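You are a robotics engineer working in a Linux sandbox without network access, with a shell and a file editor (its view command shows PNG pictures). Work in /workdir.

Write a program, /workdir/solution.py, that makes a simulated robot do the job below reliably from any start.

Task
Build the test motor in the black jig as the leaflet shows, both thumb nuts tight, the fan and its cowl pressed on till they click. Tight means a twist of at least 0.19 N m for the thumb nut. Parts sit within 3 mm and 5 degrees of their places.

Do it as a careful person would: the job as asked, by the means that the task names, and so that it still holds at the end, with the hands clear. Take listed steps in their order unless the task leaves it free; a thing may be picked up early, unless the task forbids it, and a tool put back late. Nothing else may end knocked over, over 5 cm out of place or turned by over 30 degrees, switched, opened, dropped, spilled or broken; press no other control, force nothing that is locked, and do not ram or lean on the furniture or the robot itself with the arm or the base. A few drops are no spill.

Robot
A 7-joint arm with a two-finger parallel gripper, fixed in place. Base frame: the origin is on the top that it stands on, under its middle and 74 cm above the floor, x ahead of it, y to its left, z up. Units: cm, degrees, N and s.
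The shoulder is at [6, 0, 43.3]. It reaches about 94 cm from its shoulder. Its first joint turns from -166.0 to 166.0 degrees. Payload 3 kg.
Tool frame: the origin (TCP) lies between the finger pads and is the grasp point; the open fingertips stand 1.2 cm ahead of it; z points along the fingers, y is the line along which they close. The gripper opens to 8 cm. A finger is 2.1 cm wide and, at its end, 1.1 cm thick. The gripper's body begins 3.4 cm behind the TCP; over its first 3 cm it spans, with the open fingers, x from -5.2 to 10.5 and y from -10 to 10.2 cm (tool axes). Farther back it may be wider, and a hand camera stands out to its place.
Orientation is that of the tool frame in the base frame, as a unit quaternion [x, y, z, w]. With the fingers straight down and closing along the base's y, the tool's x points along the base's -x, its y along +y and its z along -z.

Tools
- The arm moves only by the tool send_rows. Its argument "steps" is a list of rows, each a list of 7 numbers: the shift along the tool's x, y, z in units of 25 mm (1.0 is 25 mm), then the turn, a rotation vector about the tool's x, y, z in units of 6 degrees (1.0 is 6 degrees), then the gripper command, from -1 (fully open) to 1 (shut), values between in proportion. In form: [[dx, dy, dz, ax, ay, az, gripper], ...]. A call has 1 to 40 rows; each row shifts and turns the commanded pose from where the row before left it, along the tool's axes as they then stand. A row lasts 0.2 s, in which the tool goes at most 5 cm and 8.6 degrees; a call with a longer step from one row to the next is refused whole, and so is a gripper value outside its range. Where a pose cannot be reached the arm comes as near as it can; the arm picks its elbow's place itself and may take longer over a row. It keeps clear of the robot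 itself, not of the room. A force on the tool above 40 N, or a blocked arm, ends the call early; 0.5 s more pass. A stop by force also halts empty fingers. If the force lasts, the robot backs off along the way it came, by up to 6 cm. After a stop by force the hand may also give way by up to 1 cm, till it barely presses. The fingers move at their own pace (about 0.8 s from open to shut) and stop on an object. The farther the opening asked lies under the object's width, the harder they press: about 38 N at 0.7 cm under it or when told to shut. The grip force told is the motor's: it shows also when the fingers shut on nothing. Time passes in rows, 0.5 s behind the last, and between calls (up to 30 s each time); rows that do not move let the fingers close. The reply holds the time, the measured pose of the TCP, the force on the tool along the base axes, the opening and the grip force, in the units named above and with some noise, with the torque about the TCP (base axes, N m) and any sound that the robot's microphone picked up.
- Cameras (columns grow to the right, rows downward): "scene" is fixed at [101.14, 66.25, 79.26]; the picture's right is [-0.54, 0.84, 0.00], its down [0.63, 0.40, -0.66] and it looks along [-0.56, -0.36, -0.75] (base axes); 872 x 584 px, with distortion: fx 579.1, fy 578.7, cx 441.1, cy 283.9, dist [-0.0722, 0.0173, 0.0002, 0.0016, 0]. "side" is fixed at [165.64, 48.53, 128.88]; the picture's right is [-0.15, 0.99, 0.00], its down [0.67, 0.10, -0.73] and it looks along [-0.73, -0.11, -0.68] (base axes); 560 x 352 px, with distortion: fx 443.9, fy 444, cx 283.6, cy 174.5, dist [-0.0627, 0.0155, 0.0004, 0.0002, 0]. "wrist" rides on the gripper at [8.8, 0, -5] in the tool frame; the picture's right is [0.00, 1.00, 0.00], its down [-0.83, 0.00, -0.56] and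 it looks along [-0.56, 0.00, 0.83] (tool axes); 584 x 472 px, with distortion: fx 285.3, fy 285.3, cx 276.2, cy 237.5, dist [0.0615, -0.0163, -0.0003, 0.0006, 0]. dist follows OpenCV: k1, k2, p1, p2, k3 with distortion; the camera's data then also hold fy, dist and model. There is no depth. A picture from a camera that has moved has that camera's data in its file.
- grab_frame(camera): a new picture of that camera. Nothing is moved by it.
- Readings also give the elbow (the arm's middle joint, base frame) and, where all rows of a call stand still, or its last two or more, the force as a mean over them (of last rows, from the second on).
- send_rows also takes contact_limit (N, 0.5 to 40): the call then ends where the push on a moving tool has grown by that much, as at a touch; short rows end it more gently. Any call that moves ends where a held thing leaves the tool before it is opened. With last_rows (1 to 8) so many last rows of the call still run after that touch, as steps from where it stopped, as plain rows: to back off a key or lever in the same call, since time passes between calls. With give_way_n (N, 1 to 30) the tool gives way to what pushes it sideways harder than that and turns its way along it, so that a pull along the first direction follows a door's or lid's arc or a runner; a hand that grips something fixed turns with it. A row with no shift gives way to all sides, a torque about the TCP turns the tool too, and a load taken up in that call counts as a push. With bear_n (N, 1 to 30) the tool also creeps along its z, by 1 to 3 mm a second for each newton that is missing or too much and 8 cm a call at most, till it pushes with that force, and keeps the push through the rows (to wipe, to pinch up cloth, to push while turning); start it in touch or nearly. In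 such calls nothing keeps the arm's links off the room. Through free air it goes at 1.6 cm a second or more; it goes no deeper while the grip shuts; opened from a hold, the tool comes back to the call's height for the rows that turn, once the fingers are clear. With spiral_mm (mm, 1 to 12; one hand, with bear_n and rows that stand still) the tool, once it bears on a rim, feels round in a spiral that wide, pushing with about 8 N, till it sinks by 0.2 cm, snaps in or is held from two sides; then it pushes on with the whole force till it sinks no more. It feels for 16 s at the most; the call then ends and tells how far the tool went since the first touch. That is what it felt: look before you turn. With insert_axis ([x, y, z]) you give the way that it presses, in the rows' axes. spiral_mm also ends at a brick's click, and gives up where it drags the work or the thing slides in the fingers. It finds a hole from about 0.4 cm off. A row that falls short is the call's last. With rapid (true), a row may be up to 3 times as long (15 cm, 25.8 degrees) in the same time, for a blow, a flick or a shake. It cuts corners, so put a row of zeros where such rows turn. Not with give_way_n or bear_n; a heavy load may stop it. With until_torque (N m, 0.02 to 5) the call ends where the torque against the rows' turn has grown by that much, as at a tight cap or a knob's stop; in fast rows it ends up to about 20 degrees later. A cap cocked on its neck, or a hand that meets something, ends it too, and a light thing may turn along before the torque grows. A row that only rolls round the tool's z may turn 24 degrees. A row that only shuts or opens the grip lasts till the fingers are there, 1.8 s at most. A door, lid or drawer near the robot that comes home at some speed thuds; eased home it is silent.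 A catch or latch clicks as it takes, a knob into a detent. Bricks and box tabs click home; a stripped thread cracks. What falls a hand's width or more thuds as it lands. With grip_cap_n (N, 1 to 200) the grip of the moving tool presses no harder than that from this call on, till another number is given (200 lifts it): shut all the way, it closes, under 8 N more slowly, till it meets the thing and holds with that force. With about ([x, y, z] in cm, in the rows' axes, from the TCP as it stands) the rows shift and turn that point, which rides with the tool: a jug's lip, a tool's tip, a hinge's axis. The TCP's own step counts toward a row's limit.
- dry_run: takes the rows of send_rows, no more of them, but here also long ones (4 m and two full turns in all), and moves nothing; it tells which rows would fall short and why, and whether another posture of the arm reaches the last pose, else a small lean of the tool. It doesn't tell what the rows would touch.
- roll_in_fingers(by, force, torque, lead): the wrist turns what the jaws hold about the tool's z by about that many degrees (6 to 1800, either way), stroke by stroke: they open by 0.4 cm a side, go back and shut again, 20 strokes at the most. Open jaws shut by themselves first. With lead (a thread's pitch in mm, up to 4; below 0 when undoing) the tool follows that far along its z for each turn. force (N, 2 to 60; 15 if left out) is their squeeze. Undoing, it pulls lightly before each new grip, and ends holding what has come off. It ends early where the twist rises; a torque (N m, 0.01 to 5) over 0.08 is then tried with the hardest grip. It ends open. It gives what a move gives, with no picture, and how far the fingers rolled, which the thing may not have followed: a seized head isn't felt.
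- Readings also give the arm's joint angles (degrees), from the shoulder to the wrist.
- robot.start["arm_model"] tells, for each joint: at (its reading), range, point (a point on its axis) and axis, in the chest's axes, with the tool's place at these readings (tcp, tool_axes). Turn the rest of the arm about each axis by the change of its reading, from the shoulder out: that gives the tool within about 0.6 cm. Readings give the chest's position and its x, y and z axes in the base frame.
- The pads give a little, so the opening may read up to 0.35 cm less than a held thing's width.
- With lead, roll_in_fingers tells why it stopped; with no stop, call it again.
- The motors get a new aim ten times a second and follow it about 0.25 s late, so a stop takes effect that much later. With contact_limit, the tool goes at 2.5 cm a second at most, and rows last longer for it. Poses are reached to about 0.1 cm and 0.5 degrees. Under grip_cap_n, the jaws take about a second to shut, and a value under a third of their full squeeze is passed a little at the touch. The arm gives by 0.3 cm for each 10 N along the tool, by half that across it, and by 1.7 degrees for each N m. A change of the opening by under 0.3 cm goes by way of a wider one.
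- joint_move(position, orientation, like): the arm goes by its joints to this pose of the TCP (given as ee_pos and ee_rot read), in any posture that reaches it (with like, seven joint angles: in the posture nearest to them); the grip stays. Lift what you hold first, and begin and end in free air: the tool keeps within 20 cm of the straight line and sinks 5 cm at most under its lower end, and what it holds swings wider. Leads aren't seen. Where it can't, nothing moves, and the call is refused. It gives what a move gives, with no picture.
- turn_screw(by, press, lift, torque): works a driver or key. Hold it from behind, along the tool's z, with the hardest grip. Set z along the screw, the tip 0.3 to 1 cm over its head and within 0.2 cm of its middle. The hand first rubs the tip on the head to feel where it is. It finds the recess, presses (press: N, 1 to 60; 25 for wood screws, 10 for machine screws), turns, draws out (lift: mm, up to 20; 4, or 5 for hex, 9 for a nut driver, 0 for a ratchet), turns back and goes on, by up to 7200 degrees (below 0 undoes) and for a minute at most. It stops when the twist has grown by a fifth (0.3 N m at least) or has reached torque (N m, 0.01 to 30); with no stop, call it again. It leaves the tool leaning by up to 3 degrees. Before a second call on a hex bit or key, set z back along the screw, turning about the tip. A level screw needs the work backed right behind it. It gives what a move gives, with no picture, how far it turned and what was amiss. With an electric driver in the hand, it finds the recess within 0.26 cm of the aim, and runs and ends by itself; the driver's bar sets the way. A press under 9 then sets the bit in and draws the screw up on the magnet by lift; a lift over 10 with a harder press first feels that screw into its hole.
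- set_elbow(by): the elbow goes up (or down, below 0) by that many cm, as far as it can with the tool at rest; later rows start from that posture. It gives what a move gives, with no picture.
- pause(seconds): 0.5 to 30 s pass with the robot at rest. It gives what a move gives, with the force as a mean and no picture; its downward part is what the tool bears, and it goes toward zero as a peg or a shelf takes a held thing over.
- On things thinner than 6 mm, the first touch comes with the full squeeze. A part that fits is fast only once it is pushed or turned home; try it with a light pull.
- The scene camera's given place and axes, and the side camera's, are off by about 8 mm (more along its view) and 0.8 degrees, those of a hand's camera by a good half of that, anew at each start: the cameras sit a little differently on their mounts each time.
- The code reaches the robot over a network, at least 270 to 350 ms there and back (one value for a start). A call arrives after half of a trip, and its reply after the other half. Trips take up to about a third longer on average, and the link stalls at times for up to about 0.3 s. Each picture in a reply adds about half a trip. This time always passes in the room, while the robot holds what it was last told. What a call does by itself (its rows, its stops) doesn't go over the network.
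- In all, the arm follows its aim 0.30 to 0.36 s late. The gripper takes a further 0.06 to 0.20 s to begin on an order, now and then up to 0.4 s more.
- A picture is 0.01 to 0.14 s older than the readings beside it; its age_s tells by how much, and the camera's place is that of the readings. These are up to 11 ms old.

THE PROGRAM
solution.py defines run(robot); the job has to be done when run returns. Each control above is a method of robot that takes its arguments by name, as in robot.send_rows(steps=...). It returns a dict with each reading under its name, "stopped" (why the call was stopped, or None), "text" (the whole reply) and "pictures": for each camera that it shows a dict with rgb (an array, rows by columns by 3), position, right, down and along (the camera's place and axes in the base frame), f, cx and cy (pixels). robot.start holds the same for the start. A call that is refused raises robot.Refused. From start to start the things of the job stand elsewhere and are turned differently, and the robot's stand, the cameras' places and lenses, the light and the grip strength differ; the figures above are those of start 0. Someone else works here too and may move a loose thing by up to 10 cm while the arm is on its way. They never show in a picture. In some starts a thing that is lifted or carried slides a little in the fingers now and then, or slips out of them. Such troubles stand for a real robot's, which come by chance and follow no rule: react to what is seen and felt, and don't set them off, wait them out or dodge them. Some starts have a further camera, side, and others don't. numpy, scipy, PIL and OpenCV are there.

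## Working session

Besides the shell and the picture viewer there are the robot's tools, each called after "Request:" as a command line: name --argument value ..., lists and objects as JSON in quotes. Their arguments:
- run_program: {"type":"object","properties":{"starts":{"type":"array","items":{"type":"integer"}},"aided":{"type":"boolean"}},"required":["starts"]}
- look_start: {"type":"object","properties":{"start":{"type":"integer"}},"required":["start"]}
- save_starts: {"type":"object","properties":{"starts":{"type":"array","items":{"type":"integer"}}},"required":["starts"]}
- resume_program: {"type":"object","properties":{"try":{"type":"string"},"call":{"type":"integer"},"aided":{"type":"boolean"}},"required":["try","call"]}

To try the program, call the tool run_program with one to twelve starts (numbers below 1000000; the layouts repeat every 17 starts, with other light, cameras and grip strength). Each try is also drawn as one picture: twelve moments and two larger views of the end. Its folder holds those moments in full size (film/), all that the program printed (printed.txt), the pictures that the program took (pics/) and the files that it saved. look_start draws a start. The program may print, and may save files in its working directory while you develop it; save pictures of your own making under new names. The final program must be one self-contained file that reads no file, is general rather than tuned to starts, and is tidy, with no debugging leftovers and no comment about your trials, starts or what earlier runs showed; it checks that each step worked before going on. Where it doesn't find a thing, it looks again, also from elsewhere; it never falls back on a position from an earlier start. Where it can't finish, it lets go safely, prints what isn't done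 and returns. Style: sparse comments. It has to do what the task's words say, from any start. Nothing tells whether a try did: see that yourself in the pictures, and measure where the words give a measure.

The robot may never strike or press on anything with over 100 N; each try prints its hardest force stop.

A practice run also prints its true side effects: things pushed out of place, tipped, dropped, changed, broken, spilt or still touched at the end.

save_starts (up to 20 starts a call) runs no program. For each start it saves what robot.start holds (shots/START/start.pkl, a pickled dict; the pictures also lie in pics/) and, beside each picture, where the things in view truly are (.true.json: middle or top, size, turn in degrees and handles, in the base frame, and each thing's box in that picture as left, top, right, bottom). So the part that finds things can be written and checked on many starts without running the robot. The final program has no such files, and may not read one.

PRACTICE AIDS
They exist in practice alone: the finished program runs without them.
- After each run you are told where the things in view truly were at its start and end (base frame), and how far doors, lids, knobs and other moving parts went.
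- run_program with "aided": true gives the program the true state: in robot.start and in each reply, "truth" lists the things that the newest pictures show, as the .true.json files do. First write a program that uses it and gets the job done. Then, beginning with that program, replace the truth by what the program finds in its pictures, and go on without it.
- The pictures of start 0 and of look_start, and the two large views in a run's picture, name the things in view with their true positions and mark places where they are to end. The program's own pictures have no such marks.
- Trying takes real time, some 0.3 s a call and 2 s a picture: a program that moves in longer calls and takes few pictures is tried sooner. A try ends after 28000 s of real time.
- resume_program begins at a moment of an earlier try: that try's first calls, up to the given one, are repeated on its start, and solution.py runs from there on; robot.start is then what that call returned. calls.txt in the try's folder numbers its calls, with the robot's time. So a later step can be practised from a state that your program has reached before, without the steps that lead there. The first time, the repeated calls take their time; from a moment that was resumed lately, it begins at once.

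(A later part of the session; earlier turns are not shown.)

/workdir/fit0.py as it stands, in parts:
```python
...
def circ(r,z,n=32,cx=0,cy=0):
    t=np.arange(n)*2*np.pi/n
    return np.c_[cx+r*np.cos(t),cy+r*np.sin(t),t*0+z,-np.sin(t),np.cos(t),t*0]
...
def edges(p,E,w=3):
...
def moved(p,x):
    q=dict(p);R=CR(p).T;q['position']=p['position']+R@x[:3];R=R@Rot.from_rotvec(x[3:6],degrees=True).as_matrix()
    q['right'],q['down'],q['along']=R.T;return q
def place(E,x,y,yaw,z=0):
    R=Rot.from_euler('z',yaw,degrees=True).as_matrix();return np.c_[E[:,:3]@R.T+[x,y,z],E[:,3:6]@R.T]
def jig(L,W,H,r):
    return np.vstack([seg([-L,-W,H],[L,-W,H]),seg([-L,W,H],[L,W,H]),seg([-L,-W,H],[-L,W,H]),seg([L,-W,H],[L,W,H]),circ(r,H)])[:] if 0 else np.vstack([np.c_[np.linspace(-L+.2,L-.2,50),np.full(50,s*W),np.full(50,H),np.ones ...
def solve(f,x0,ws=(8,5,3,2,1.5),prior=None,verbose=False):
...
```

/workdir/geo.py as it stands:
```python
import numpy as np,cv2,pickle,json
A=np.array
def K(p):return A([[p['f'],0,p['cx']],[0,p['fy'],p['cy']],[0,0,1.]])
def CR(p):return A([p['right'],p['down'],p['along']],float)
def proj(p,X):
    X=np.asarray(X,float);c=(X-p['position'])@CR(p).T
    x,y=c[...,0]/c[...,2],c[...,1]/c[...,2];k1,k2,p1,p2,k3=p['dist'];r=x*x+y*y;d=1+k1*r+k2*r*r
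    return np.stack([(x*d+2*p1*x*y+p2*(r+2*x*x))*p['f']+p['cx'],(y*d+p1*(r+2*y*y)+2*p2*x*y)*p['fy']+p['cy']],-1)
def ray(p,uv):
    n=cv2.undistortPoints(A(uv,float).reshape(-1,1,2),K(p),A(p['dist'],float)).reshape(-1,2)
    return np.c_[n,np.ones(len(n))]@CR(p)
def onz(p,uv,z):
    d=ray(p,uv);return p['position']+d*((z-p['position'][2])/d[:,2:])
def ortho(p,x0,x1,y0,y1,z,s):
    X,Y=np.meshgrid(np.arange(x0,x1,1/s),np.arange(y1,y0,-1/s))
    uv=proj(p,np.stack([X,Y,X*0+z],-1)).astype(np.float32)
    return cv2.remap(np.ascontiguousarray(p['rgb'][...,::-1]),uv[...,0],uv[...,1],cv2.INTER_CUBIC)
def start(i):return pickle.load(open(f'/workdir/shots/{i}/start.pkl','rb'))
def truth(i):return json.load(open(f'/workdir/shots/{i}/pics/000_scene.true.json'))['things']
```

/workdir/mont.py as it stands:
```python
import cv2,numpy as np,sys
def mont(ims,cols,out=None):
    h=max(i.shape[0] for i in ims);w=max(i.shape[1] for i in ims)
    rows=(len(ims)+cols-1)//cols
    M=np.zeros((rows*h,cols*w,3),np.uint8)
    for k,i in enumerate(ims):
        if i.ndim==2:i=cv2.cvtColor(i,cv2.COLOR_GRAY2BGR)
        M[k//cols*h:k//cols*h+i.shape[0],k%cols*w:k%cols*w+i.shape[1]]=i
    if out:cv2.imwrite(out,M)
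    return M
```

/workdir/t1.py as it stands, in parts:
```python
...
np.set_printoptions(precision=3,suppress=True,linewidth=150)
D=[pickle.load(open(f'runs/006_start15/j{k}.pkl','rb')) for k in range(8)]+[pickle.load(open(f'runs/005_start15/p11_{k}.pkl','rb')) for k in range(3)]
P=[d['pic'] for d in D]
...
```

```bash
cd /workdir; cat > lib0.py <<'E'
import numpy as np, pickle, cv2
from scipy.spatial.transform import Rotation as Rot
A=np.array
np.set_printoptions(precision=2,suppress=True,linewidth=150)
def unit(v):
    v=A(v,float);return v/np.linalg.norm(v)
def down(yaw,tilt=0,roll=0):
    return (Rot.from_euler('z',yaw,degrees=True)*Rot.from_euler('y',180-tilt,degrees=True)*Rot.from_euler('z',roll,degrees=True)).as_matrix()
CAMP=A([8.6,0,-5.07]);CAMR=A([[0,1,0],[-.8266,0,-.5628],[-.5628,0,.8266]]).T
class Arm:
    def __init__(s,robot):
        s.r=robot;s.g=-1;s.up(robot.start);s.n=0;s.p=s.mp;s.R=s.mR
    def up(s,d):
        s.d=d;s.mp=A(d['ee_pos']);s.mR=Rot.from_quat(d['ee_rot']).as_matrix();s.q=A(d['joint angles']);return d
    def sync(s):s.p,s.R=s.mp,s.mR
    def rows(s,p,R,v=4.,w=8.):
        p0=s.p;R0=s.R
        rv=Rot.from_matrix(R0.T@R).as_rotvec(degrees=True)
        n=int(max(1,np.ceil(np.linalg.norm(p-p0)/v),np.ceil(np.linalg.norm(rv)/w)))
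        out=[]
        for i in range(n):
            Ri=R0@Rot.from_rotvec(rv*i/n,degrees=True).as_matrix()
            out.append([*map(float,Ri.T@(p-p0)/n/2.5),*map(float,rv/n/6),s.g])
        return out
    def go(s,p,R=None,v=4.,w=8.,still=0,**k):
        R=s.R if R is None else R;p=A(p,float)
        rows=s.rows(p,R,v,w)+[[0]*6+[s.g]]*still
        while rows:
            d=s.up(s.r.send_rows(steps=rows[:40],**k));rows=rows[40:]
            if d['stopped']:
                print('STOP',d['stopped'][:150]);u=unit(p-s.p+1e-9);s.p=s.p+u*((s.mp-s.p)@u);return d
        s.p,s.R=p,R
        return d
    def jm(s,p,R,like=None):
        k={} if like is None else dict(like=list(map(float,like)))
        d=s.up(s.r.joint_move(position=list(map(float,p)),orientation=list(map(float,Rot.from_matrix(R).as_quat())),**k));s.p=A(p,float);s.R=R;return d
    def grip(s,w,**k):
        s.g=float(np.clip(1-w/4,-1,1));return s.up(s.r.send_rows(steps=[[0]*6+[s.g]],**k))
    def snap(s,name=None,cam='wrist'):
        d=s.r.grab_frame(camera=cam);p=d['pictures'][cam];s.truth=d.get('truth')
        if name: pickle.dump(dict(pic=p,p=s.mp,R=s.mR,cp=s.p,cR=s.R,q=s.q,truth=d.get('truth'),w=s.d['grip_width']),open(name+'.pkl','wb'))
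        return p
E
cat > main0.py <<'E'
def run(robot):
    a=Arm(robot);rng=np.random.default_rng(0)
    p0=A([36,27.5,13.]);R=down(43)
    a.jm(p0,R,[40,20,0,140,0,20,40])
    for k in range(24):
        if k<8:a.go(p0+rng.uniform(-1,1,3)*(.15 if k<4 else 1),R)
        elif k<16:a.go(p0+[rng.uniform(-10,10),rng.uniform(-10,10),10],down(43+rng.uniform(-40,40)));a.go(p0,R,still=k%2*3)
        else:
            a.go(p0+[rng.uniform(-10,10),rng.uniform(-10,10),10],down(43+rng.uniform(-40,40)));a.jm(p0,R,[40,20,0,140,0,20,40])
        a.snap(f'n{k}')
    T=[t for t in robot.start['truth'] if t['name'] not in('leaflet','magnifying glass')]
    for k,t in enumerate(T):
        if k in(4,7):continue
        c=A(t['centre']);az=np.degrees(np.arctan2(c[1],c[0]-6));top=t['foot_top_z'][1]
        az={0:20,1:40,2:60,3:75,5:10,6:40,8:50,9:50,10:70}[k]
        R=down(az,42);al=(R@CAMR)[:,2];h=unit(al*[1,1,0])
        pos=A([c[0],c[1],0])-h*13+[0,0,5.5 if top<7 else 7];p=pos-R@CAMP
        if k not in (0,6,8,9,10):continue
        a.go([a.p[0],a.p[1],22])
        try:a.jm([p[0],p[1],22],R,[az,40,0,140,0,-10,0])
        except robot.Refused as e:print(e);continue
        a.go(p,R,v=2,contact_limit=5,still=1);a.snap(f'side{k}');print(t['name'],a.q)
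E
cat lib0.py main0.py > solution.py
```

```text
(no output)
```

Request:
run_program --starts '[15]' --aided true

```text
start 15: the program ran to its end; ended at 142 s after 85 calls; force stops 0; side effects: none; picture: runs/007_start15/film.png
truly, at the start (base frame, cm): front end shield middle [30.2, 46.6, 4.7], turned 86.0 degrees; ball bearing middle [34.7, 11.0, 0.6], turned 113.0 degrees; wound stator middle [21.1, 39.4, 2.5], turned 100.0 degrees; motor rotor middle [23.1, 29.4, 5.7], turned 141.0 degrees; ball bearing middle [24.4, 23.2, 0.6], turned -169.0 degrees; housing ring middle [39.0, 17.1, 3.1], turned 39.0 degrees; rear end shield middle [65.7, 48.6, 0.8], turned -69.0 degrees; thumb nut middle [39.2, 40.5, 1.5], turned 4.0 degrees; thumb nut middle [55.6, 59.5, 1.5], turned -130.0 degrees; cooling fan middle [49.0, 58.1, 1.0], turned -125.0 degrees; fan cowl middle [39.8, 62.6, 1.5], turned 107.0 degrees
truly, at the end (base frame, cm): front end shield middle [30.2, 46.6, 4.7], turned 87.0 degrees; ball bearing middle [34.7, 11.0, 0.6], turned 113.0 degrees; wound stator middle [21.1, 39.4, 2.5], turned 100.0 degrees; motor rotor middle [23.1, 29.4, 5.7], turned 141.0 degrees; ball bearing middle [24.4, 23.2, 0.6], turned -169.0 degrees; housing ring middle [39.0, 17.1, 3.1], turned 39.0 degrees; rear end shield middle [65.7, 48.6, 0.8], turned -69.0 degrees; thumb nut middle [39.2, 40.5, 1.5], turned 4.0 degrees; thumb nut middle [55.6, 59.5, 1.5], turned -130.0 degrees; cooling fan middle [49.0, 58.1, 1.0], turned -125.0 degrees; fan cowl middle [39.8, 62.6, 1.5], turned 107.0 degrees; magnifying glass middle [32.5, 75.0, 0.9], turned 30.0 degrees; leaflet middle [0.6, 50.8, 13.3], turned 45.0 degrees
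STOP stopped in row 8: the force on the tool changed by as much as was asked; the commanded pose now lies on the row's line, as far along as the tool got
front end shield [112.7  53.  -23.5 132.9  63.7 -25.4  16.4]
rear end shield [ 37.2  63.7   2.4  95.3   1.  -20.8  -3.5]
thumb nut [ 49.8  64.3   1.1  94.    2.7 -20.5  -2.8]
cooling fan [ 58.2  59.7  -3.7 106.3   3.9 -27.9   3.5]
fan cowl [ 52.3  59.1   5.9 108.4 -12.3 -28.5  -3.7]
```

```bash
cd /workdir; cat > t2.py <<'E'
from fit0 import *
from mont import *
np.set_printoptions(precision=3,suppress=True,linewidth=170)
D=[pickle.load(open(f'runs/007_start15/n{k}.pkl','rb')) for k in range(24)]
def J(*a):
    E=jig(*a);return E[(abs(abs(E[:,0])-a[0])>1e-6)|(jig(7.7,3.55,3,.8)[:,1]**2>2.3**2)]
E=J(7.7,3.55,3,.82)
p=D[0]['pic'];edges(p,E)
y,e=solve(lambda y:[(p,place(E,*y[:3],y[3]))],[39.3,30.8,44.9,0],ws=(10,8,5,3));print(y,e)
E=place(E,*y)
out=[]
for d in D:
    p=d['pic'];edges(p,E)
    z,e=solve(lambda z:[(moved(p,z),E)],[0]*6,ws=(6,4,3,2,1.5))
    q=moved(p,z);Rt=CR(q).T@CAMR.T;tp=q['position']-Rt@CAMP
    Rg=CR(p).T@CAMR.T;gp=p['position']-Rg@CAMP
    rv=lambda R:Rot.from_matrix(R@d['cR'].T).as_rotvec(degrees=True)
    out.append(np.r_[tp-d['cp'],rv(Rt),gp-d['cp'],rv(Rg),d['p']-d['cp'],rv(d['R'])])
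out=A(out);out-=out.mean(0)
np.set_printoptions(precision=2)
print('image | given cam | ee');print(out);print(out.std(0));print((out[:,6:12]-out[:,:6]).std(0),(out[:,12:]-out[:,:6]).std(0))
ims=[pickle.load(open(f'runs/007_start15/side{k}.pkl','rb'))['pic']['rgb'][::-1,::-1,::-1] for k in (0,6,8,9,10)]
mont(ims,3,'v/a.png')
E
python3 t2.py
```

```text
[39.258 30.614 44.896  0.319] 0.27569075073928906
image | given cam | ee
[[ 0.01 -0.    0.03 -0.13 -0.04  0.05  0.04 -0.12  0.08 -0.08 -0.03  0.07  0.01 -0.16  0.01  0.01 -0.    0.03]
 [ 0.02 -0.03 -0.05 -0.08 -0.08  0.07  0.04 -0.01 -0.06 -0.13 -0.09  0.08 -0.07 -0.05 -0.07  0.01 -0.    0.03]
 [ 0.01 -0.   -0.04 -0.31 -0.04  0.03  0.03  0.02 -0.1   0.03 -0.17  0.08 -0.01 -0.14 -0.05  0.01 -0.    0.03]
 [-0.01 -0.03 -0.09 -0.07 -0.08  0.06 -0.03  0.04 -0.1   0.06 -0.06  0.16 -0.13 -0.   -0.11  0.01 -0.    0.03]
 [-0.01 -0.13 -0.07 -0.05 -0.02 -0.04  0.07 -0.11 -0.15 -0.16 -0.03  0.02 -0.01 -0.11 -0.02  0.01 -0.    0.03]
 [-0.05 -0.17  0.07  0.14  0.19  0.08 -0.02 -0.07  0.01  0.06 -0.09  0.11  0.05 -0.04 -0.11 -0.16 -0.19 -0.12]
 [-0.04 -0.08  0.01  0.03 -0.05  0.06 -0.07 -0.01  0.02 -0.09  0.04  0.01  0.03 -0.06 -0.07  0.01 -0.    0.03]
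 [-0.07 -0.16  0.1   0.05  0.17  0.01 -0.03 -0.07 -0.03 -0.02 -0.08  0.1  -0.05 -0.05  0.03  0.01 -0.    0.03]
 [-0.17  0.05 -0.09 -0.15 -0.14 -0.01 -0.29  0.1  -0.05 -0.11 -0.16 -0.04 -0.23  0.06 -0.01 -0.16 -0.19  0.03]
 [-0.01  0.08  0.06  0.01 -0.17 -0.07  0.01  0.09  0.16  0.15  0.02 -0.07 -0.02  0.02 -0.03  0.05 -0.11 -0.12]
 [-0.01 -0.01  0.14 -0.02 -0.1  -0.03 -0.03  0.    0.11  0.07 -0.09 -0.01 -0.06 -0.04  0.13  0.24 -0.28  0.03]
 [-0.04 -0.08 -0.14 -0.17  0.03 -0.14  0.01 -0.1  -0.1  -0.16  0.13 -0.12 -0.06 -0.04 -0.15 -0.07  0.21 -0.22]
 [ 0.09 -0.01 -0.03 -0.12  0.07 -0.05  0.06  0.03  0.02 -0.1   0.01  0.02  0.08  0.05  0.05 -0.2  -0.08  0.03]
 [-0.21  0.15  0.03  0.22 -0.36  0.01 -0.2   0.1   0.08  0.23 -0.14  0.03 -0.16  0.14  0.12  0.27 -0.02  0.03]
 [ 0.21 -0.03  0.01  0.32  0.41 -0.04  0.28 -0.04  0.03  0.07  0.21 -0.12  0.22 -0.05  0.05 -0.07  0.21 -0.22]
 [ 0.19  0.37  0.06 -0.28  0.09  0.07  0.28  0.28  0.13  0.13  0.27  0.03  0.21  0.35  0.08  0.03  0.25  0.03]
 [ 0.01  0.02  0.01 -0.14  0.18  0.22  0.06  0.02  0.12 -0.08  0.09  0.22  0.08  0.01  0.07 -0.14  0.06  0.24]
 [ 0.04 -0.04 -0.02  0.27  0.13 -0.11 -0.05  0.07 -0.07  0.11  0.03 -0.06 -0.   -0.03 -0.11  0.12  0.04  0.03]
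 [ 0.02  0.05  0.04  0.12 -0.16  0.06  0.06 -0.03  0.11  0.18 -0.21 -0.    0.09  0.06 -0.06 -0.01 -0.26  0.03]
 [ 0.02 -0.   -0.01  0.17  0.    0.   -0.04 -0.04 -0.07  0.04  0.08 -0.04 -0.08 -0.1  -0.   -0.1  -0.04  0.03]
 [-0.01 -0.01 -0.01  0.16 -0.01 -0.07 -0.07 -0.04 -0.07 -0.02  0.03 -0.11  0.07  0.07  0.08 -0.03  0.11  0.03]
 [ 0.01 -0.01 -0.01  0.12 -0.05 -0.05 -0.03 -0.05 -0.06 -0.03  0.04 -0.07  0.1   0.06 -0.    0.08  0.15 -0.12]
 [-0.01  0.04 -0.01  0.03 -0.14 -0.05 -0.05 -0.02 -0.06 -0.04  0.01 -0.1  -0.04  0.15  0.1   0.05 -0.11  0.03]
 [ 0.02  0.02  0.01 -0.12  0.17 -0.06  0.   -0.04  0.04 -0.12  0.21 -0.17 -0.   -0.14  0.1   0.03  0.25  0.03]]
[0.08 0.1  0.06 0.16 0.16 0.07 0.11 0.09 0.09 0.11 0.12 0.09 0.1  0.11 0.08 0.11 0.15 0.1 ]
[0.05 0.06 0.06 0.15 0.13 0.05] [0.06 0.08 0.07 0.18 0.15 0.08]
```

View /workdir/v/a.png

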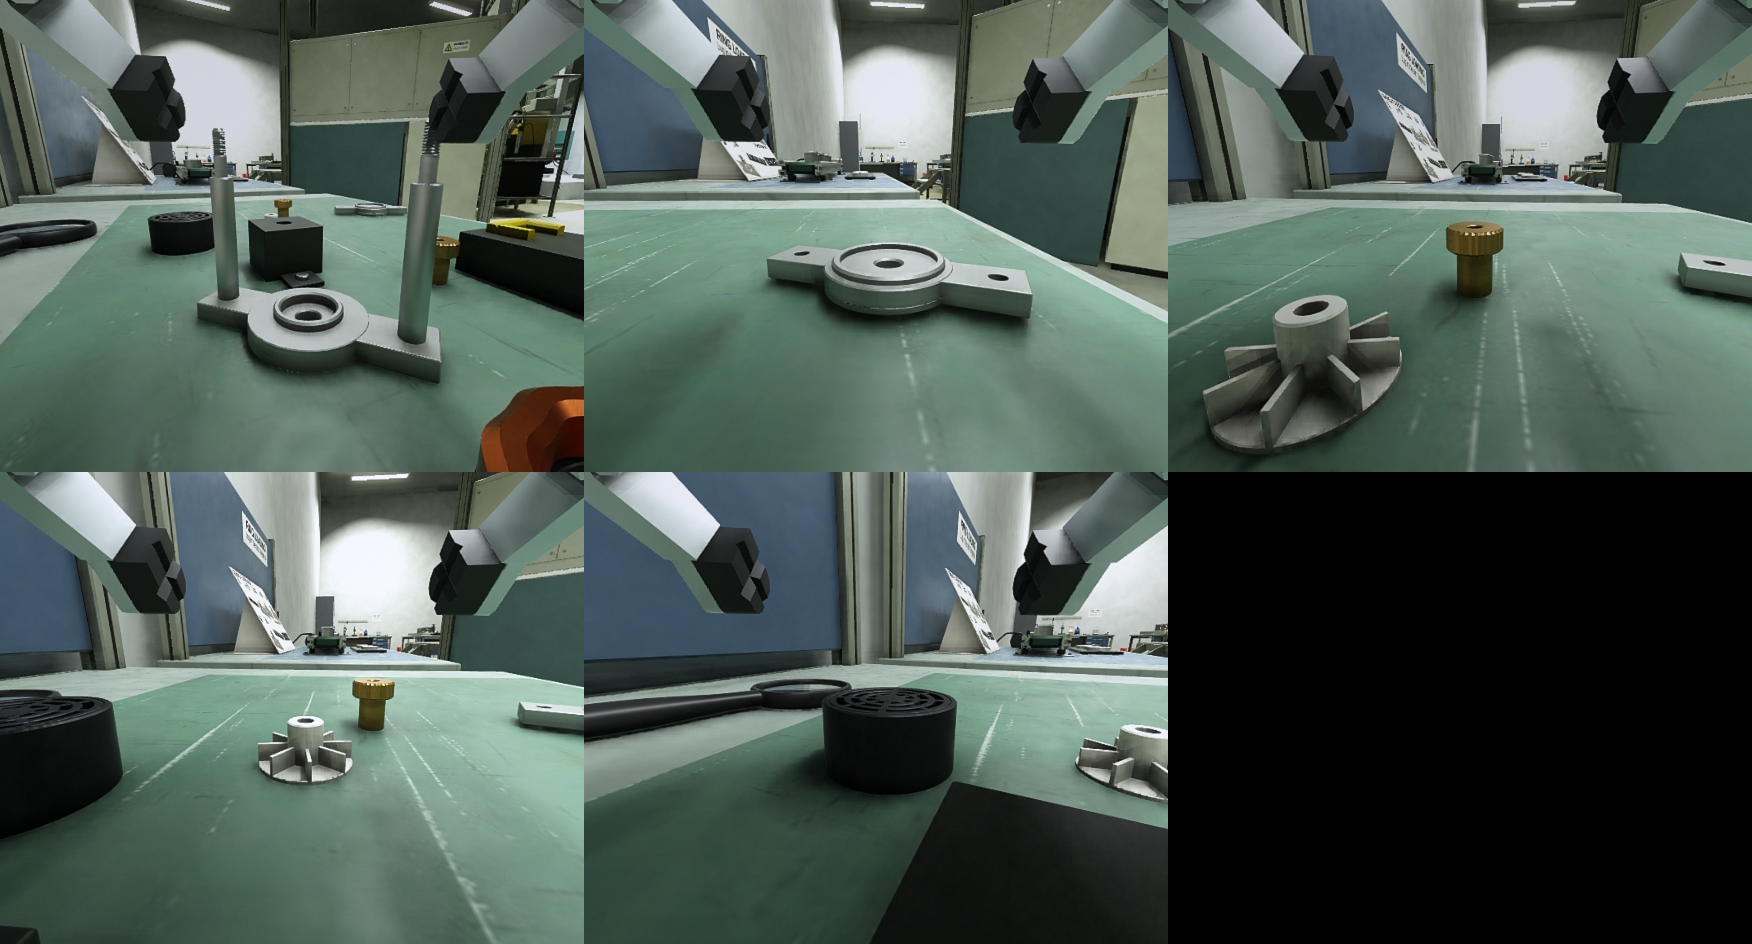

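```bash
cd /workdir
cat > t3.py <<'E'
from fit0 import *
from mont import *
import glob
np.set_printoptions(precision=3,suppress=True,linewidth=170)
T=truth(15)
L=lambda f:pickle.load(open(f,'rb'))['pic']
# top circles for calibration
tops={1:[(1.3,1.2),(1.12,1.2),(.7,1.2)],5:[(2.8,6.2),(2.43,6.2)],7:[(1.2,3),(.36,3)],9:[(.85,2),(.38,2)],10:[(2.85,3)]}
V=[(k,L(f)) for k in tops for f in glob.glob(f'runs/005_start15/p{k}_*.pkl')]+[(9,L('runs/007_start15/side9.pkl')),(10,L('runs/007_start15/side10.pkl'))]
JP=[L(f'runs/006_start15/j{k}.pkl') for k in range(8)]+[L(f'runs/005_start15/p11_{k}.pkl') for k in range(3)]
for p in JP+[v[1] for v in V]:edges(p,circ(1,1))
def J(*a):
    E=jig(*a);return E[(abs(abs(E[:,0])-a[0])>1e-6)|(jig(7.7,3.55,3,.8)[:,1]**2>2.3**2)]
pts=[]
for k,p in V:
    E=np.vstack([circ(r,z) for r,z in tops[k]]);c=T[k]['centre'];best=None
    for dx in(-.6,-.3,0,.3,.6):
      for dy in(-.6,-.3,0,.3,.6):
        w=edges(p,place(E,c[0]+dx,c[1]+dy,0),4)[2].sum()
        y,e=solve(lambda y:[(p,place(E,*y,0))],[c[0]+dx,c[1]+dy],ws=(4,2))
        u,n,w=edges(p,place(E,*y,0),1.5);w=(w*np.exp(-((proj(p,place(E,*y,0)[:,:3])-u)**2).sum(1))).sum()
        if best is None or w>best[0]:best=w,y
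    print(k,best[1]-c[:2],round(best[0]/len(E),2));pts.append((p,A([*c[:2],tops[k][0][1]]),proj(p,A([*best[1],tops[k][0][1]]))))
s=least_squares(lambda x:np.r_[np.concatenate([proj(moved(p,x),X)-u for p,X,u in pts]),x/.4],np.zeros(6),loss='soft_l1');print(s.x,s.fun.std())
x0=s.x
def f(x):return [(moved(p,x0),place(J(*x[3:]),*x[:3])) for p in JP]
x,e=solve(f,[39.5,31.1,44.85,7.7,3.55,3,.82],ws=(8,5,3,3,2));print(x,e)
E
python3 t3.py
```

```text
1 [-0.326 -0.265] 0.64
1 [-0.288 -0.134] 0.7
5 [-0.295 -0.271] 0.46
5 [-0.173 -0.091] 0.4
7 [-0.151 -0.26 ] 0.86
7 [-0.162 -0.41 ] 0.71
7 [-0.209 -0.25 ] 0.74
9 [-0.244 -0.305] 0.73
9 [-0.221 -0.199] 0.84
9 [-0.247 -0.396] 0.82
10 [-0.18  -0.152] 0.78
10 [-0.208 -0.314] 0.68
10 [-0.289 -0.677] 0.77
9 [-0.432 -0.699] 0.45
10 [-0.57  -0.315] 0.49
[ 0.041  0.28   0.047 -0.015 -0.074 -0.057] 2.2689544998729008
[39.686 31.072 44.92   7.823  3.653  2.903  0.835] 0.935917507520298
```

```bash
cd /workdir; cat > t4.py <<'E'
from fit0 import *
from mont import *
import glob
T=truth(15)
L=lambda f:moved(pickle.load(open(f,'rb'))['pic'],A([.04,.28,.05,0,0,0]))
def side(p,c,W,H,s,yaw=None,z0=-1):
    d=A([c[0],c[1],0])-p['position'];d[2]=0;d/=np.linalg.norm(d);e=A([d[1],-d[0],0])
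    if yaw is not None:e=A([np.cos(np.radians(yaw)),np.sin(np.radians(yaw)),0])
    u,v=np.meshgrid(np.arange(-W,W,1/s),np.arange(H,z0,-1/s))
    uv=proj(p,A([c[0],c[1],0])+u[...,None]*e+v[...,None]*A([0,0,1])).astype(np.float32)
    im=cv2.remap(np.ascontiguousarray(p['rgb'][...,::-1]),uv[...,0],uv[...,1],cv2.INTER_CUBIC);im=(255*(im/255)**.65).astype(np.uint8)
    o=im.copy()
    for k in range(-W,W):cv2.line(o,((k+W)*s,0),((k+W)*s,2000),(0,0,255) if k==0 else (0,255,255))
    for k in range(z0,H):cv2.line(o,(0,(H-k)*s),(2000,(H-k)*s),(0,0,255) if k%5==0 else (0,255,255))
    return cv2.addWeighted(im,.6,o,.4,0)
a=side(L('runs/007_start15/side0.pkl'),T[0]['centre'],7,10,50,86)
b=side(L('runs/005_start15/p3_0.pkl'),T[3]['centre'],3,12,50,z0=-1)
c=side(L('runs/007_start15/side6.pkl'),T[6]['centre'],7,3,50,-69)
d=side(L('runs/007_start15/side8.pkl'),T[8]['centre'],2,4,100,z0=0)
e=side(L('runs/007_start15/side9.pkl'),T[9]['centre'],3,3,100)
f=side(L('runs/005_start15/p2_0.pkl'),T[2]['centre'],3,9,50,z0=-4)
M=np.zeros((1180,1400,3),np.uint8)
for im,x,y in((a,0,0),(b,700,0),(c,0,560),(d,0,770),(e,400,770),(f,1000,0)):M[y:y+im.shape[0],x:x+im.shape[1]]=im
cv2.imwrite('v/a.png',M)
E
python3 t4.py
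```

```text
(no output)
```

View /workdir/v/a.png

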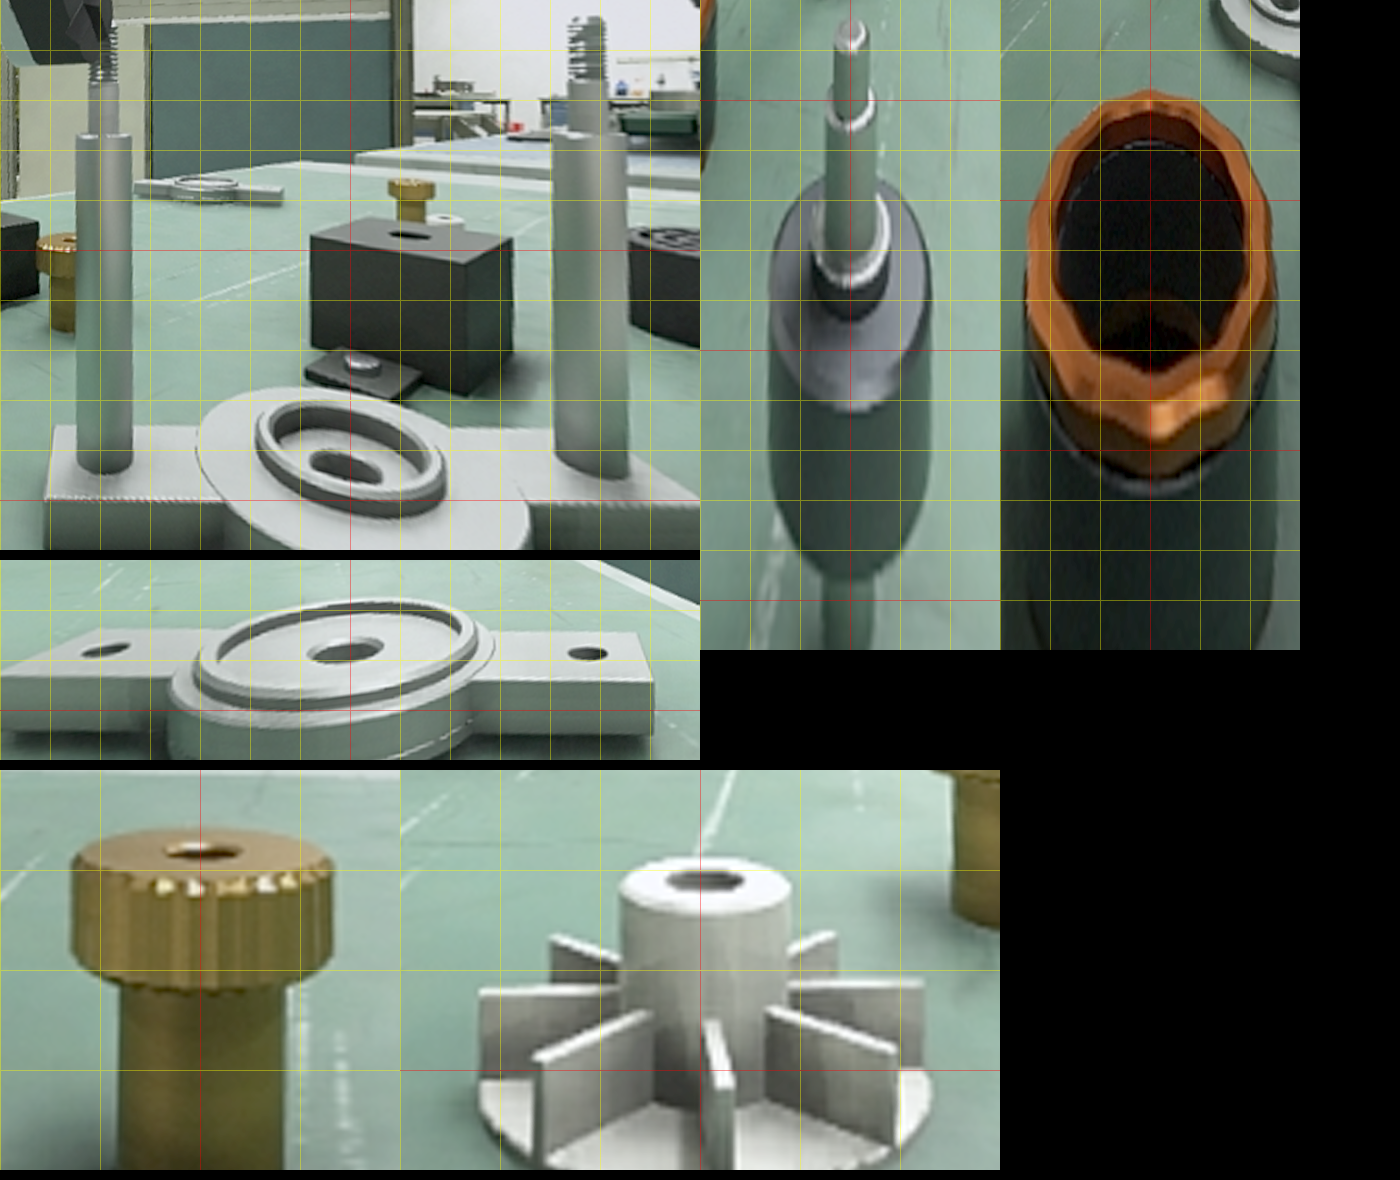

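```bash
cd /workdir; mkdir -p src; cat > src/a_base.py <<'E'
"""Builds the test motor in its jig, in the order of the leaflet. Units: cm, degrees, N."""
import re

import cv2
import numpy as np
from scipy.optimize import least_squares
from scipy.spatial.transform import Rotation

UP = np.array([0.0, 0.0, 1.0])


class Failed(Exception):
    """A step that did not work."""


def vec(*values):
    return np.array(values, float)


def norm(v):
    return np.linalg.norm(v, axis=-1)


def wrap(angle, period=360):
    return (angle + period / 2) % period - period / 2


def heading(v):
    return np.degrees(np.arctan2(v[1], v[0]))


def level(yaw):
    return vec(np.cos(np.radians(yaw)), np.sin(np.radians(yaw)), 0)


def turn(rotvec):
    return Rotation.from_rotvec(rotvec, degrees=True).as_matrix()


def rotvec(matrix):
    return Rotation.from_matrix(matrix).as_rotvec(degrees=True)


def frame(position=(0, 0, 0), rotation=np.eye(3)):
    pose = np.eye(4)
    pose[:3, :3], pose[:3, 3] = rotation, position
    return pose


def upright(x, y, z=0.0, yaw=0.0):
    return frame((x, y, z), turn(UP * yaw))


def hand_at(position, yaw, lean=0.0):
    """Fingers down, the camera looking towards yaw; lean swings the fingertips that way."""
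    return frame(position, turn(UP * yaw) @ turn((0, 180 - lean, 0)))


def shifted(pose, shift):
    return frame(pose[:3, 3] + shift, pose[:3, :3])


def raised(pose, height):
    return shifted(pose, UP * height)


def inverse(pose):
    return frame(-pose[:3, :3].T @ pose[:3, 3], pose[:3, :3].T)


def carry(pose, points):
    return points @ np.swapaxes(pose[..., :3, :3], -1, -2) + pose[..., None, :3, 3]


def tilt_of(pose):
    return np.degrees(np.arccos(np.clip(pose[2, 2], -1, 1)))
E
cat > src/c_kin.py <<'E'


# ---------------------------------------------------------------- arm geometry

class Kinematics:
    def __init__(self, start):
        model, chest = start["arm_model"], vec(*start["chest position"])
        self.at = vec(*model["at"])
        self.low, self.high = np.array(model["range"], float).T
        self.points = np.array(model["point"]) + chest
        self.axes = np.array(model["axis"]) / norm(model["axis"])[:, None]
        self.tool = frame(model["tcp"] + chest, turn(rotvec(np.array(model["tool_axes"]).T)))
        self.shoulder = self.points[0]

    def forward(self, joints):
        """Tool poses, joint points and joint axes for rows of joint angles."""
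        pose = np.tile(np.eye(4), (len(joints), 1, 1))
        points, axes = [], []
        for point, axis, angle in zip(self.points, self.axes, (joints - self.at).T):
            points.append(pose[:, :3, :3] @ point + pose[:, :3, 3])
            axes.append(pose[:, :3, :3] @ axis)
            step = np.tile(np.eye(4), (len(joints), 1, 1))
            step[:, :3, :3] = turn(angle[:, None] * axis)
            step[:, :3, 3] = point - step[:, :3, :3] @ point
            pose = pose @ step
        return pose @ self.tool, np.stack(points, 1), np.stack(axes, 1)

    def solve(self, poses, swivel=0.0):
        """Elbow-up joint angles with the third joint at swivel, and which poses they reach."""
        poses = np.array(poses).reshape(-1, 4, 4)
        wrist = poses[:, :3, 3] - 20 * poses[:, :3, 2] - self.shoulder
        joints = np.tile(vec(0, 35, 0, 115, 0, 30, 0), (len(poses), 1))
        joints[:, 2] = swivel
        joints[:, 0] = heading(wrist.T) - 0.7 * joints[:, 2]
        yaw = heading(poses[:, :3, 1].T) - 90
        joints[:, 6] = wrap(heading(wrist.T) - yaw + 45) - 45
        free = [0, 1, 3, 4, 5, 6]
        for _ in range(40):
            tool, points, axes = self.forward(joints)
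            spin = np.radians(rotvec(poses[:, :3, :3] @ tool[:, :3, :3].transpose(0, 2, 1)))
            error = np.c_[poses[:, :3, 3] - tool[:, :3, 3], 20 * spin]
            jacobian = np.concatenate([np.cross(axes, tool[:, None, :3, 3] - points), 20 * axes], 2)[:, free]
            normal = jacobian @ jacobian.transpose(0, 2, 1) + 0.3 * np.eye(6)
            step = np.degrees(np.linalg.solve(normal, jacobian @ error[..., None])[..., 0])
            joints[:, free] += step / np.maximum(1, abs(step).max(1) / 20)[:, None]
            joints = np.clip(joints, self.low + 3, self.high - 3)
            joints[:, 3] = np.maximum(joints[:, 3], 34)
        return joints, norm(error) < 0.05


def shell(low, high, step=1.0):
    """Points on the faces of a box."""
    ticks = [np.linspace(a, b, int(np.ceil(abs(b - a) / step)) + 1) for a, b in zip(low, high)]
    grid = np.stack(np.meshgrid(*ticks), -1).reshape(-1, 3)
    return grid[(np.isclose(grid, low) | np.isclose(grid, high)).any(1)]


def palm_points():
    body = shell((-1, -10.3, -10), (1, 10.3, -3.7), 1.05)
    body[:, 0] *= np.interp(body[:, 2], (-10, -3.7), (3.1, 2.0))
    stalk = np.linspace((3, 0, -8.7), (8, 0, -6.3), 6)
    return np.vstack([body, shell((-5.2, -1.7, -7.5), (-2.8, 1.7, -3.4), 1.2),
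                      shell((7.7, -1.4, -7.4), (10.6, 1.4, -3.8), 1.4), stalk])


PALM = palm_points()


def finger_points(opening):
    finger = shell((-1.05, 0, -3.7), (1.05, 1, 1.2), 0.7)
    finger[:, 1] = opening / 2 + finger[:, 1] * np.interp(finger[:, 2], (-3, -1, 1.2), (2.6, 1.3, 1.1))
    return np.vstack([finger, finger * (1, -1, 1)])


def link_balls(tool, points, axes):
    """Centres and radii of balls that cover the wrist, the forearm and the elbow."""
    elbow, wrist, flange = points[:, 3], points[:, 4], points[:, 6]
    on_tool = carry(tool, vec((0, 0, -13), (0, 0, -18), (0, 0, -24), (-4.2, -4.2, -12.7)))
    on_arm = [wrist, wrist + 7 * axes[:, 5], (wrist + flange) / 2, wrist - 10 * axes[:, 4] + 6 * axes[:, 5],
              wrist - 19 * axes[:, 4], wrist - 28 * axes[:, 4], elbow]
    radii = vec(4.8, 5, 5.5, 3.6, 6, 6, 6, 5.5, 6.5, 7, 10)
    return np.concatenate([on_tool, np.stack(on_arm, 1)], 1), radii
E
cat > t5.py <<'E'
import pickle,ast,time
exec(open('src/a_base.py').read());exec(open('src/c_kin.py').read())
np.set_printoptions(precision=2,suppress=True,linewidth=170)
am=[ast.literal_eval(l[10:]) for l in open('runs/002_start4/printed.txt') if l.startswith('arm_model')][0]
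START={'arm_model':am,'chest position':[-0.06, 0.07, 43.31]}
pickle.dump(START,open('armstart.pkl','wb'))
k=Kinematics(START)
for n in ['n0','n16','n17','n18','side6','side8','side9']:
    d=pickle.load(open(f'runs/007_start15/{n}.pkl','rb'));T,P,Ax=k.forward(d['q'][None]);print(T[0,:3,3]-d['cp'],rotvec(T[0,:3,:3]@d['cR'].T),d['q'])
print(norm(P[0,3]-P[0,0]),norm(P[0,4]-P[0,3]),norm(P[0,6]-P[0,4]),norm(T[0,:3,3]-P[0,6]),Ax[0,5])
t=time.time()
for r in(14,18,22,26,30,50,74,77,80,83,85):
  for lean in (0,20,-30):
    q,ok=k.solve([hand_at((6+r,0,2),y,lean) for y in range(-180,180,20)]);print(r,lean,''.join('.#'[int(o)] for o in ok),q[9])
print(time.time()-t,len(PALM),len(finger_points(3)))
E
python3 t5.py
```

```text
[-0.06 -0.   -0.01] [-0.11 -0.06  0.09] [ 28.2  19.9   9.5 151.8 -21.4   9.2  15.2]
[-0.05  0.1  -0.  ] [-0.08  0.14  0.29] [ 26.8  19.8  10.9 151.6 -22.    9.8  15.5]
[-0.09  0.   -0.06] [-0.01  0.11  0.06] [ 26.2  19.9  11.2 151.7 -23.    9.6  16.4]
[-0.05  0.09  0.03] [ 0.07 -0.17  0.03] [ 27.4  19.7  10.3 151.8 -22.2   9.3  16. ]
[0.01 0.09 0.01] [ 0.04  0.23 -0.06] [ 37.2  63.7   2.4  95.3   1.  -20.8  -3.5]
[0.   0.13 0.03] [ 0.21 -0.03 -0.16] [ 49.8  64.3   1.1  94.    2.7 -20.5  -2.8]
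[-0.02  0.18  0.03] [ 0.21 -0.03 -0.05] [ 58.2  59.7  -3.7 106.3   3.9 -27.9   3.5]
32.6652796110595 39.277906003248184 13.85701266507323 10.00000499999875 [-0.79  0.61 -0.04]
14 0 .................. [ -0.26  57.22   0.   171.    -0.   -30.    -0.26]
14 20 ..##.............. [ -0.92  69.75   0.   171.    -0.28 -30.    -0.86]
14 -30 .################# [  0.09  39.64   0.   166.82   0.65   3.54  -0.58]
18 0 .................. [ -0.2   51.35   0.   171.    -0.   -30.    -0.2 ]
18 20 ####.......#...... [ -0.45  63.48   0.   171.    -0.15 -30.    -0.4 ]
18 -30 ..################ [ -0.81  37.68   0.   161.84  -2.25  10.49   1.51]
22 0 .................. [ -0.17  46.87   0.   168.46   0.   -30.    -0.17]
22 20 ###........##..... [ -0.3   58.09   0.   171.    -0.11 -30.    -0.25]
22 -30 ..###############. [ -0.21  36.97   0.   156.34  -0.38  16.7    0.18]
26 0 ##..############## [ -0.14  43.5    0.   164.1    0.   -27.6   -0.14]
26 20 ###........####### [ -0.23  53.6    0.   170.81  -0.09 -30.    -0.18]
26 -30 ..###############. [ -0.14  37.23   0.   150.37  -0.2   22.41   0.06]
30 0 ##..############## [ -0.12  41.44   0.   159.24   0.   -20.68  -0.12]
30 20 ###........####### [ -0.18  51.78   0.   164.75  -0.08 -30.    -0.13]
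30 -30 ..###############. [ -0.11  38.25   0.   143.99  -0.13  27.77   0.02]
50 0 ##..############## [ -0.07  45.14   0.   127.6   -0.02   7.26  -0.06]
50 20 ###......######### [ -0.1   49.87   0.   134.61  -0.08 -24.47  -0.02]
50 -30 ..################ [ -0.06  51.93   0.   104.67  -0.05  53.4   -0.03]
74 0 ##..############## [-0.05 73.13  0.   62.85 -0.01 44.03 -0.04]
74 20 .....##########... [-0.04 67.83  0.   82.2   0.07  9.97 -0.11]
74 -30 #.####.......##### [   1.75   96.      0.     34.   -161.    147.88 -184.63]
77 0 ##..############## [-0.05 83.76  0.   42.14 -0.01 54.1  -0.04]
77 20 .....#########.... [-0.04 72.67  0.   71.69  0.05 15.64 -0.09]
77 -30 #.###.........#### [   0.97   96.      0.     34.   -161.    138.82 -190.12]
80 0 .................. [-0.04 96.    0.   34.   -0.01 68.52 -0.04]
80 20 .......#####...... [-0.04 79.34  0.   57.92  0.03 22.75 -0.07]
80 -30 #.##...........### [   0.77   96.      0.     34.   -161.    133.82 -191.8 ]
83 0 .................. [-0.04 96.    0.   34.   -0.01 87.43 -0.04]
83 20 .................. [-0.04 95.53  0.   34.    0.02 37.65 -0.06]
83 -30 #................# [   0.47   96.      0.     34.   -161.    130.43 -194.1 ]
85 0 .................. [ -0.04  96.     0.    34.    -0.01 142.49  -0.05]
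85 20 .................. [-0.04 96.    0.   34.    0.01 46.99 -0.05]
85 -30 .................. [   0.43   96.      0.     34.   -161.    129.33 -194.47]
1.220754861831665 464 228
```

```bash
cd /workdir; cat > src/d_room.py <<'E'


# ---------------------------------------------------------------- obstacles

def box_gap(points, low, high):
    out = np.maximum(low - points, points - high)
    return norm(np.maximum(out, 0)) + np.minimum(out.max(-1), 0)


def post_gap(points, x, y, radius, top):
    side, above = np.hypot(points[..., 0] - x, points[..., 1] - y) - radius, points[..., 2] - top
    return np.hypot(np.maximum(side, 0), np.maximum(above, 0)) + np.minimum(np.maximum(side, above), 0)


PLATE = vec(-19, -13, 6.5), vec(15.3, 21, 10)
STAND_POSTS = [(0, 0, 10.5, 7), (6, 0, 7.5, 48), (-2, 0, 9.5, 24), (-14.5, 17, 5.5, 150)]


class Room:
    """What the arm has to keep clear of: things by name, each a list of upright posts."""

    def __init__(self):
        self.things = {}
        self.leaflet = None

    def gaps(self, points, skip=()):
        gap = box_gap(points, *PLATE)
        low, high = points.reshape(-1, 3).min(0), points.reshape(-1, 3).max(0)
        posts = STAND_POSTS + [p for name, posts in self.things.items() if name not in skip for p in posts]
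        for x, y, radius, top in posts:
            if box_gap(vec(x, y, min(top, low[2])), low, high) < radius + 12:
                gap = np.minimum(gap, post_gap(points, x, y, radius, top))
        if self.leaflet is not None:
            x, y, z = np.moveaxis((points - self.leaflet[:3, 3]) @ self.leaflet[:3, :3], -1, 0)
            sheet = np.max([abs(x) - 21, z - 26.5, 0.452 * z - 0.892 * y], 0)
            gap = np.minimum(gap, np.minimum(sheet - 1, 18 - y))
        return gap


# ---------------------------------------------------------------- moving

class Arm:
    def __init__(self, robot, room):
        self.robot, self.room = robot, room
        self.kinematics = Kinematics(robot.start)
        self.opening = 8.0
        self.load = np.zeros((0, 3))
        self.note(robot.start)
        self.pose = self.measured

    def note(self, reply):
        self.reply = reply
        self.measured = frame(reply["ee_pos"], Rotation.from_quat(reply["ee_rot"]).as_matrix())
        self.joints = vec(*reply["joint angles"])
        self.width = reply["grip_width"]
        self.force = vec(*reply.get("mean force", reply["contact_force"]))
        return reply

    def clearance(self, joints, opening=None, skip=(), load=None):
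        """For rows of joint angles, the least gap to the room; the bench counts 2 cm lower."""
        tool, points, axes = self.kinematics.forward(joints)
        fingers = finger_points(self.width if opening is None else opening)
        hand = carry(tool, np.vstack([PALM, fingers, self.load if load is None else load]))
        centres, radii = link_balls(tool, points, axes)
        floor = np.minimum(hand[..., 2].min(1), (centres[..., 2] - radii).min(1) - 1)
        return np.min([self.room.gaps(hand, skip).min(1), (self.room.gaps(centres, skip) - radii).min(1),
                       np.where(floor > 0.1, floor + 2, floor - 0.1)], 0)

    def posture(self, pose, swivel=None):
        """Joint angles for a pose, or None."""
        swivels = vec(0, 25, -25, 50, -50) if swivel is None else vec(swivel)
        joints, reached = self.kinematics.solve([pose] * len(swivels), swivels)
        return joints[reached.argmax()] if reached.any() else None

    def sweep(self, route):
        legs = [np.linspace(a, b, int(abs(b - a).max() / 2) + 2) for a, b in zip(route, route[1:])]
        return np.vstack(legs)

    def routes(self, goal, joints):
        yield [(goal, joints)]
        here = self.pose
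        lowest = min(here[2, 3], goal[2, 3])
        for height in [lowest + 3, lowest + 6, lowest + 10, lowest + 15, 32, 40]:
            ends = [raised(p, max(0, height - p[2, 3])) for p in (here, goal)]
            vias = [(p, self.posture(p, q[2])) for p, q, end in zip(ends, (self.joints, joints), (here, goal))
                    if p[2, 3] > end[2, 3] + 0.5]
            yield vias + [(goal, joints)]
            if height > 25:
                middle = hand_at(self.hub + UP * height, heading(self.hub))
                split = int(ends[0][2, 3] > here[2, 3] + 0.5)
                yield vias[:split] + [(middle, self.posture(middle))] + vias[split:] + [(goal, joints)]

    def travel(self, goal, joints=None, skip=(), margin=1.5):
        """Goes through free air to a pose, by the first route that keeps clear of the room."""
        joints = self.posture(goal) if joints is None else joints
        if joints is None:
            raise Failed("a pose is out of reach")
        enough = min(margin, self.clearance(np.array([self.joints, joints]), skip=skip).min() - 0.15)
        best, best_gap = None, -np.inf
        for route in self.routes(goal, joints):
            if all(q is not None for _, q in route):
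                gap = self.clearance(self.sweep([self.joints] + [q for _, q in route]), skip=skip).min()
                if gap > best_gap:
                    best, best_gap = route, gap
                if gap >= enough:
                    break
        if best_gap < min(enough, 0.3):
            raise Failed("no clear way for the arm")
        for pose, q in best:
            self.jump(pose, q)

    def jump(self, pose, joints=None):
        """One move by the joints; it ends more exactly than rows do."""
        joints = self.joints if joints is None else joints
        try:
            self.note(self.robot.joint_move(position=pose[:3, 3].tolist(), like=joints.tolist(),
                                            orientation=Rotation.from_matrix(pose[:3, :3]).as_quat().tolist()))
        except self.robot.Refused as refusal:
            raise Failed(f"a move was refused: {refusal}")
        self.pose = self.measured if self.reply["stopped"] else pose
        if self.reply["stopped"]:
            raise Failed(f"a move was stopped: {self.reply['stopped']}")

    def rows(self, rows, **options):
        grip = float(np.clip(1 - self.opening / 4, -1, 1))
        return self.note(self.robot.send_rows(steps=[[*map(float, row), grip] for row in rows], **options))

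    def slide(self, goal, pace=2.0, rest=0, **options):
        """Goes straight to a pose, pace cm a row; tells whether it got there without a stop."""
        start = self.pose
        shift, spin = goal[:3, 3] - start[:3, 3], rotvec(start[:3, :3].T @ goal[:3, :3])
        count = int(np.clip(np.ceil(max(norm(shift) / pace, norm(spin) / 6)), 1, 40 - rest))
        rows = [[*(shift @ start[:3, :3] @ turn(spin * i / count) / count / 2.5), *(spin / count / 6)]
                for i in range(count)]
        self.rows(rows + [[0] * 6] * rest, **options)
        if self.reply["stopped"]:
            done = (self.measured[:3, 3] - start[:3, 3]) @ shift / max(shift @ shift, 1e-6)
            goal = frame(start[:3, 3] + shift * done, start[:3, :3] @ turn(spin * np.clip(done, 0, 1)))
        self.pose = goal
        return not self.reply["stopped"]

    def grip(self, opening, **options):
        self.opening = opening
        self.rows([[0] * 6], **options)

    def feel(self):
        self.note(self.robot.pause(seconds=0.5))
        return self.force
E
cat > src/x_dev.py <<'E'

import pickle
np.set_printoptions(precision=2,suppress=True,linewidth=170)
CAMP=vec(8.6,0,-5.07)
def snap(arm,name,cam='wrist'):
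    d=arm.robot.grab_frame(camera=cam);p=d['pictures'][cam]
    if name:pickle.dump(dict(pic=p,pose=arm.pose,meas=arm.measured,q=arm.joints,truth=d.get('truth'),w=arm.width),open(name+'.pkl','wb'))
    return d
def truth_room(robot,jig):
    room=Room()
    for i,t in enumerate(robot.start['truth']):
        c=t['centre']
        if t['name']=='leaflet':room.leaflet=upright(*(vec(*c)+level(t['yaw']-90)*9.65)[:2],0,t['yaw'])
        elif 'shield' in t['name'] or 'glass' in t['name']:
            room.things[i]=[(*(vec(*c)+level(t['yaw'])*s)[:2],r,t['size'][2] if s or 'front' not in t['name'] else 1.6) for s,r in((0,2.9),(4.5,1.5),(-4.5,1.5))]
        else:room.things[i]=[(c[0],c[1],t['size'][0]/2,t['size'][2])]
    room.things['jig']=[(*(vec(*jig[:2],0)+level(jig[2])*s)[:2],4.5,3.8) for s in(-5,0,5)]
    return room
def aim(point,yaw,lean,dist):
    T=hand_at((0,0,0),yaw,lean);R=T[:3,:3]
    return shifted(T,point-R@vec(-.5628,0,.8266)*dist-R@CAMP)
E
cat > main0.py <<'E'
def run(robot):
    room=truth_room(robot,(39.65,31.05,44));room.leaflet=upright(8.6,42.3,0,46);room.things['block']=[(38,54,4,4)]
    arm=Arm(robot,room);arm.hub=vec(40,30,0)
    def tour(name,c,views):
        for k,(yaw,lean,dist) in enumerate(views):
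            T=aim(c,yaw,lean,dist);q=arm.posture(T)
            if q is None or arm.clearance(q[None])[0]<1.5:continue
            try:arm.travel(T,q)
            except Failed as e:print(name,k,e);continue
            if abs(arm.joints-q).max()>1.5:print('posture',arm.joints-q)
            snap(arm,f'{name}_{k}')
    tour('jig',vec(39.65,31.05,3),[(y,l,d) for y in(-60,-10,43,95,145,185) for l,d in((-30,17),(0,18),(15,22))])
    for i,t in enumerate(robot.start['truth']):
        if i in(1,8):continue
        c=vec(*t['centre']);az=heading(c-(6,0,0));h=t['size'][2]
        tour(f'part{i}',c,[(az+y,l,d+h*.55) for y,l,d in((0,-32,12.5),(0,-10,13),(70,0,13),(70,25,14),(-70,0,13),(-70,25,14),(0,20,14),(130,25,14),(-130,25,14),(-130,-10,14))])
    tour('plate',vec(15,21,8),[(y,l,22) for y in(170,200,230) for l in(0,25)])
    tour('plateb',vec(15,-12,8),[(y,l,22) for y in(100,130,160,190) for l in(0,25)])
E
cat src/a_base.py src/c_kin.py src/d_room.py src/x_dev.py main0.py > solution.py
```

```text
(no output)
```

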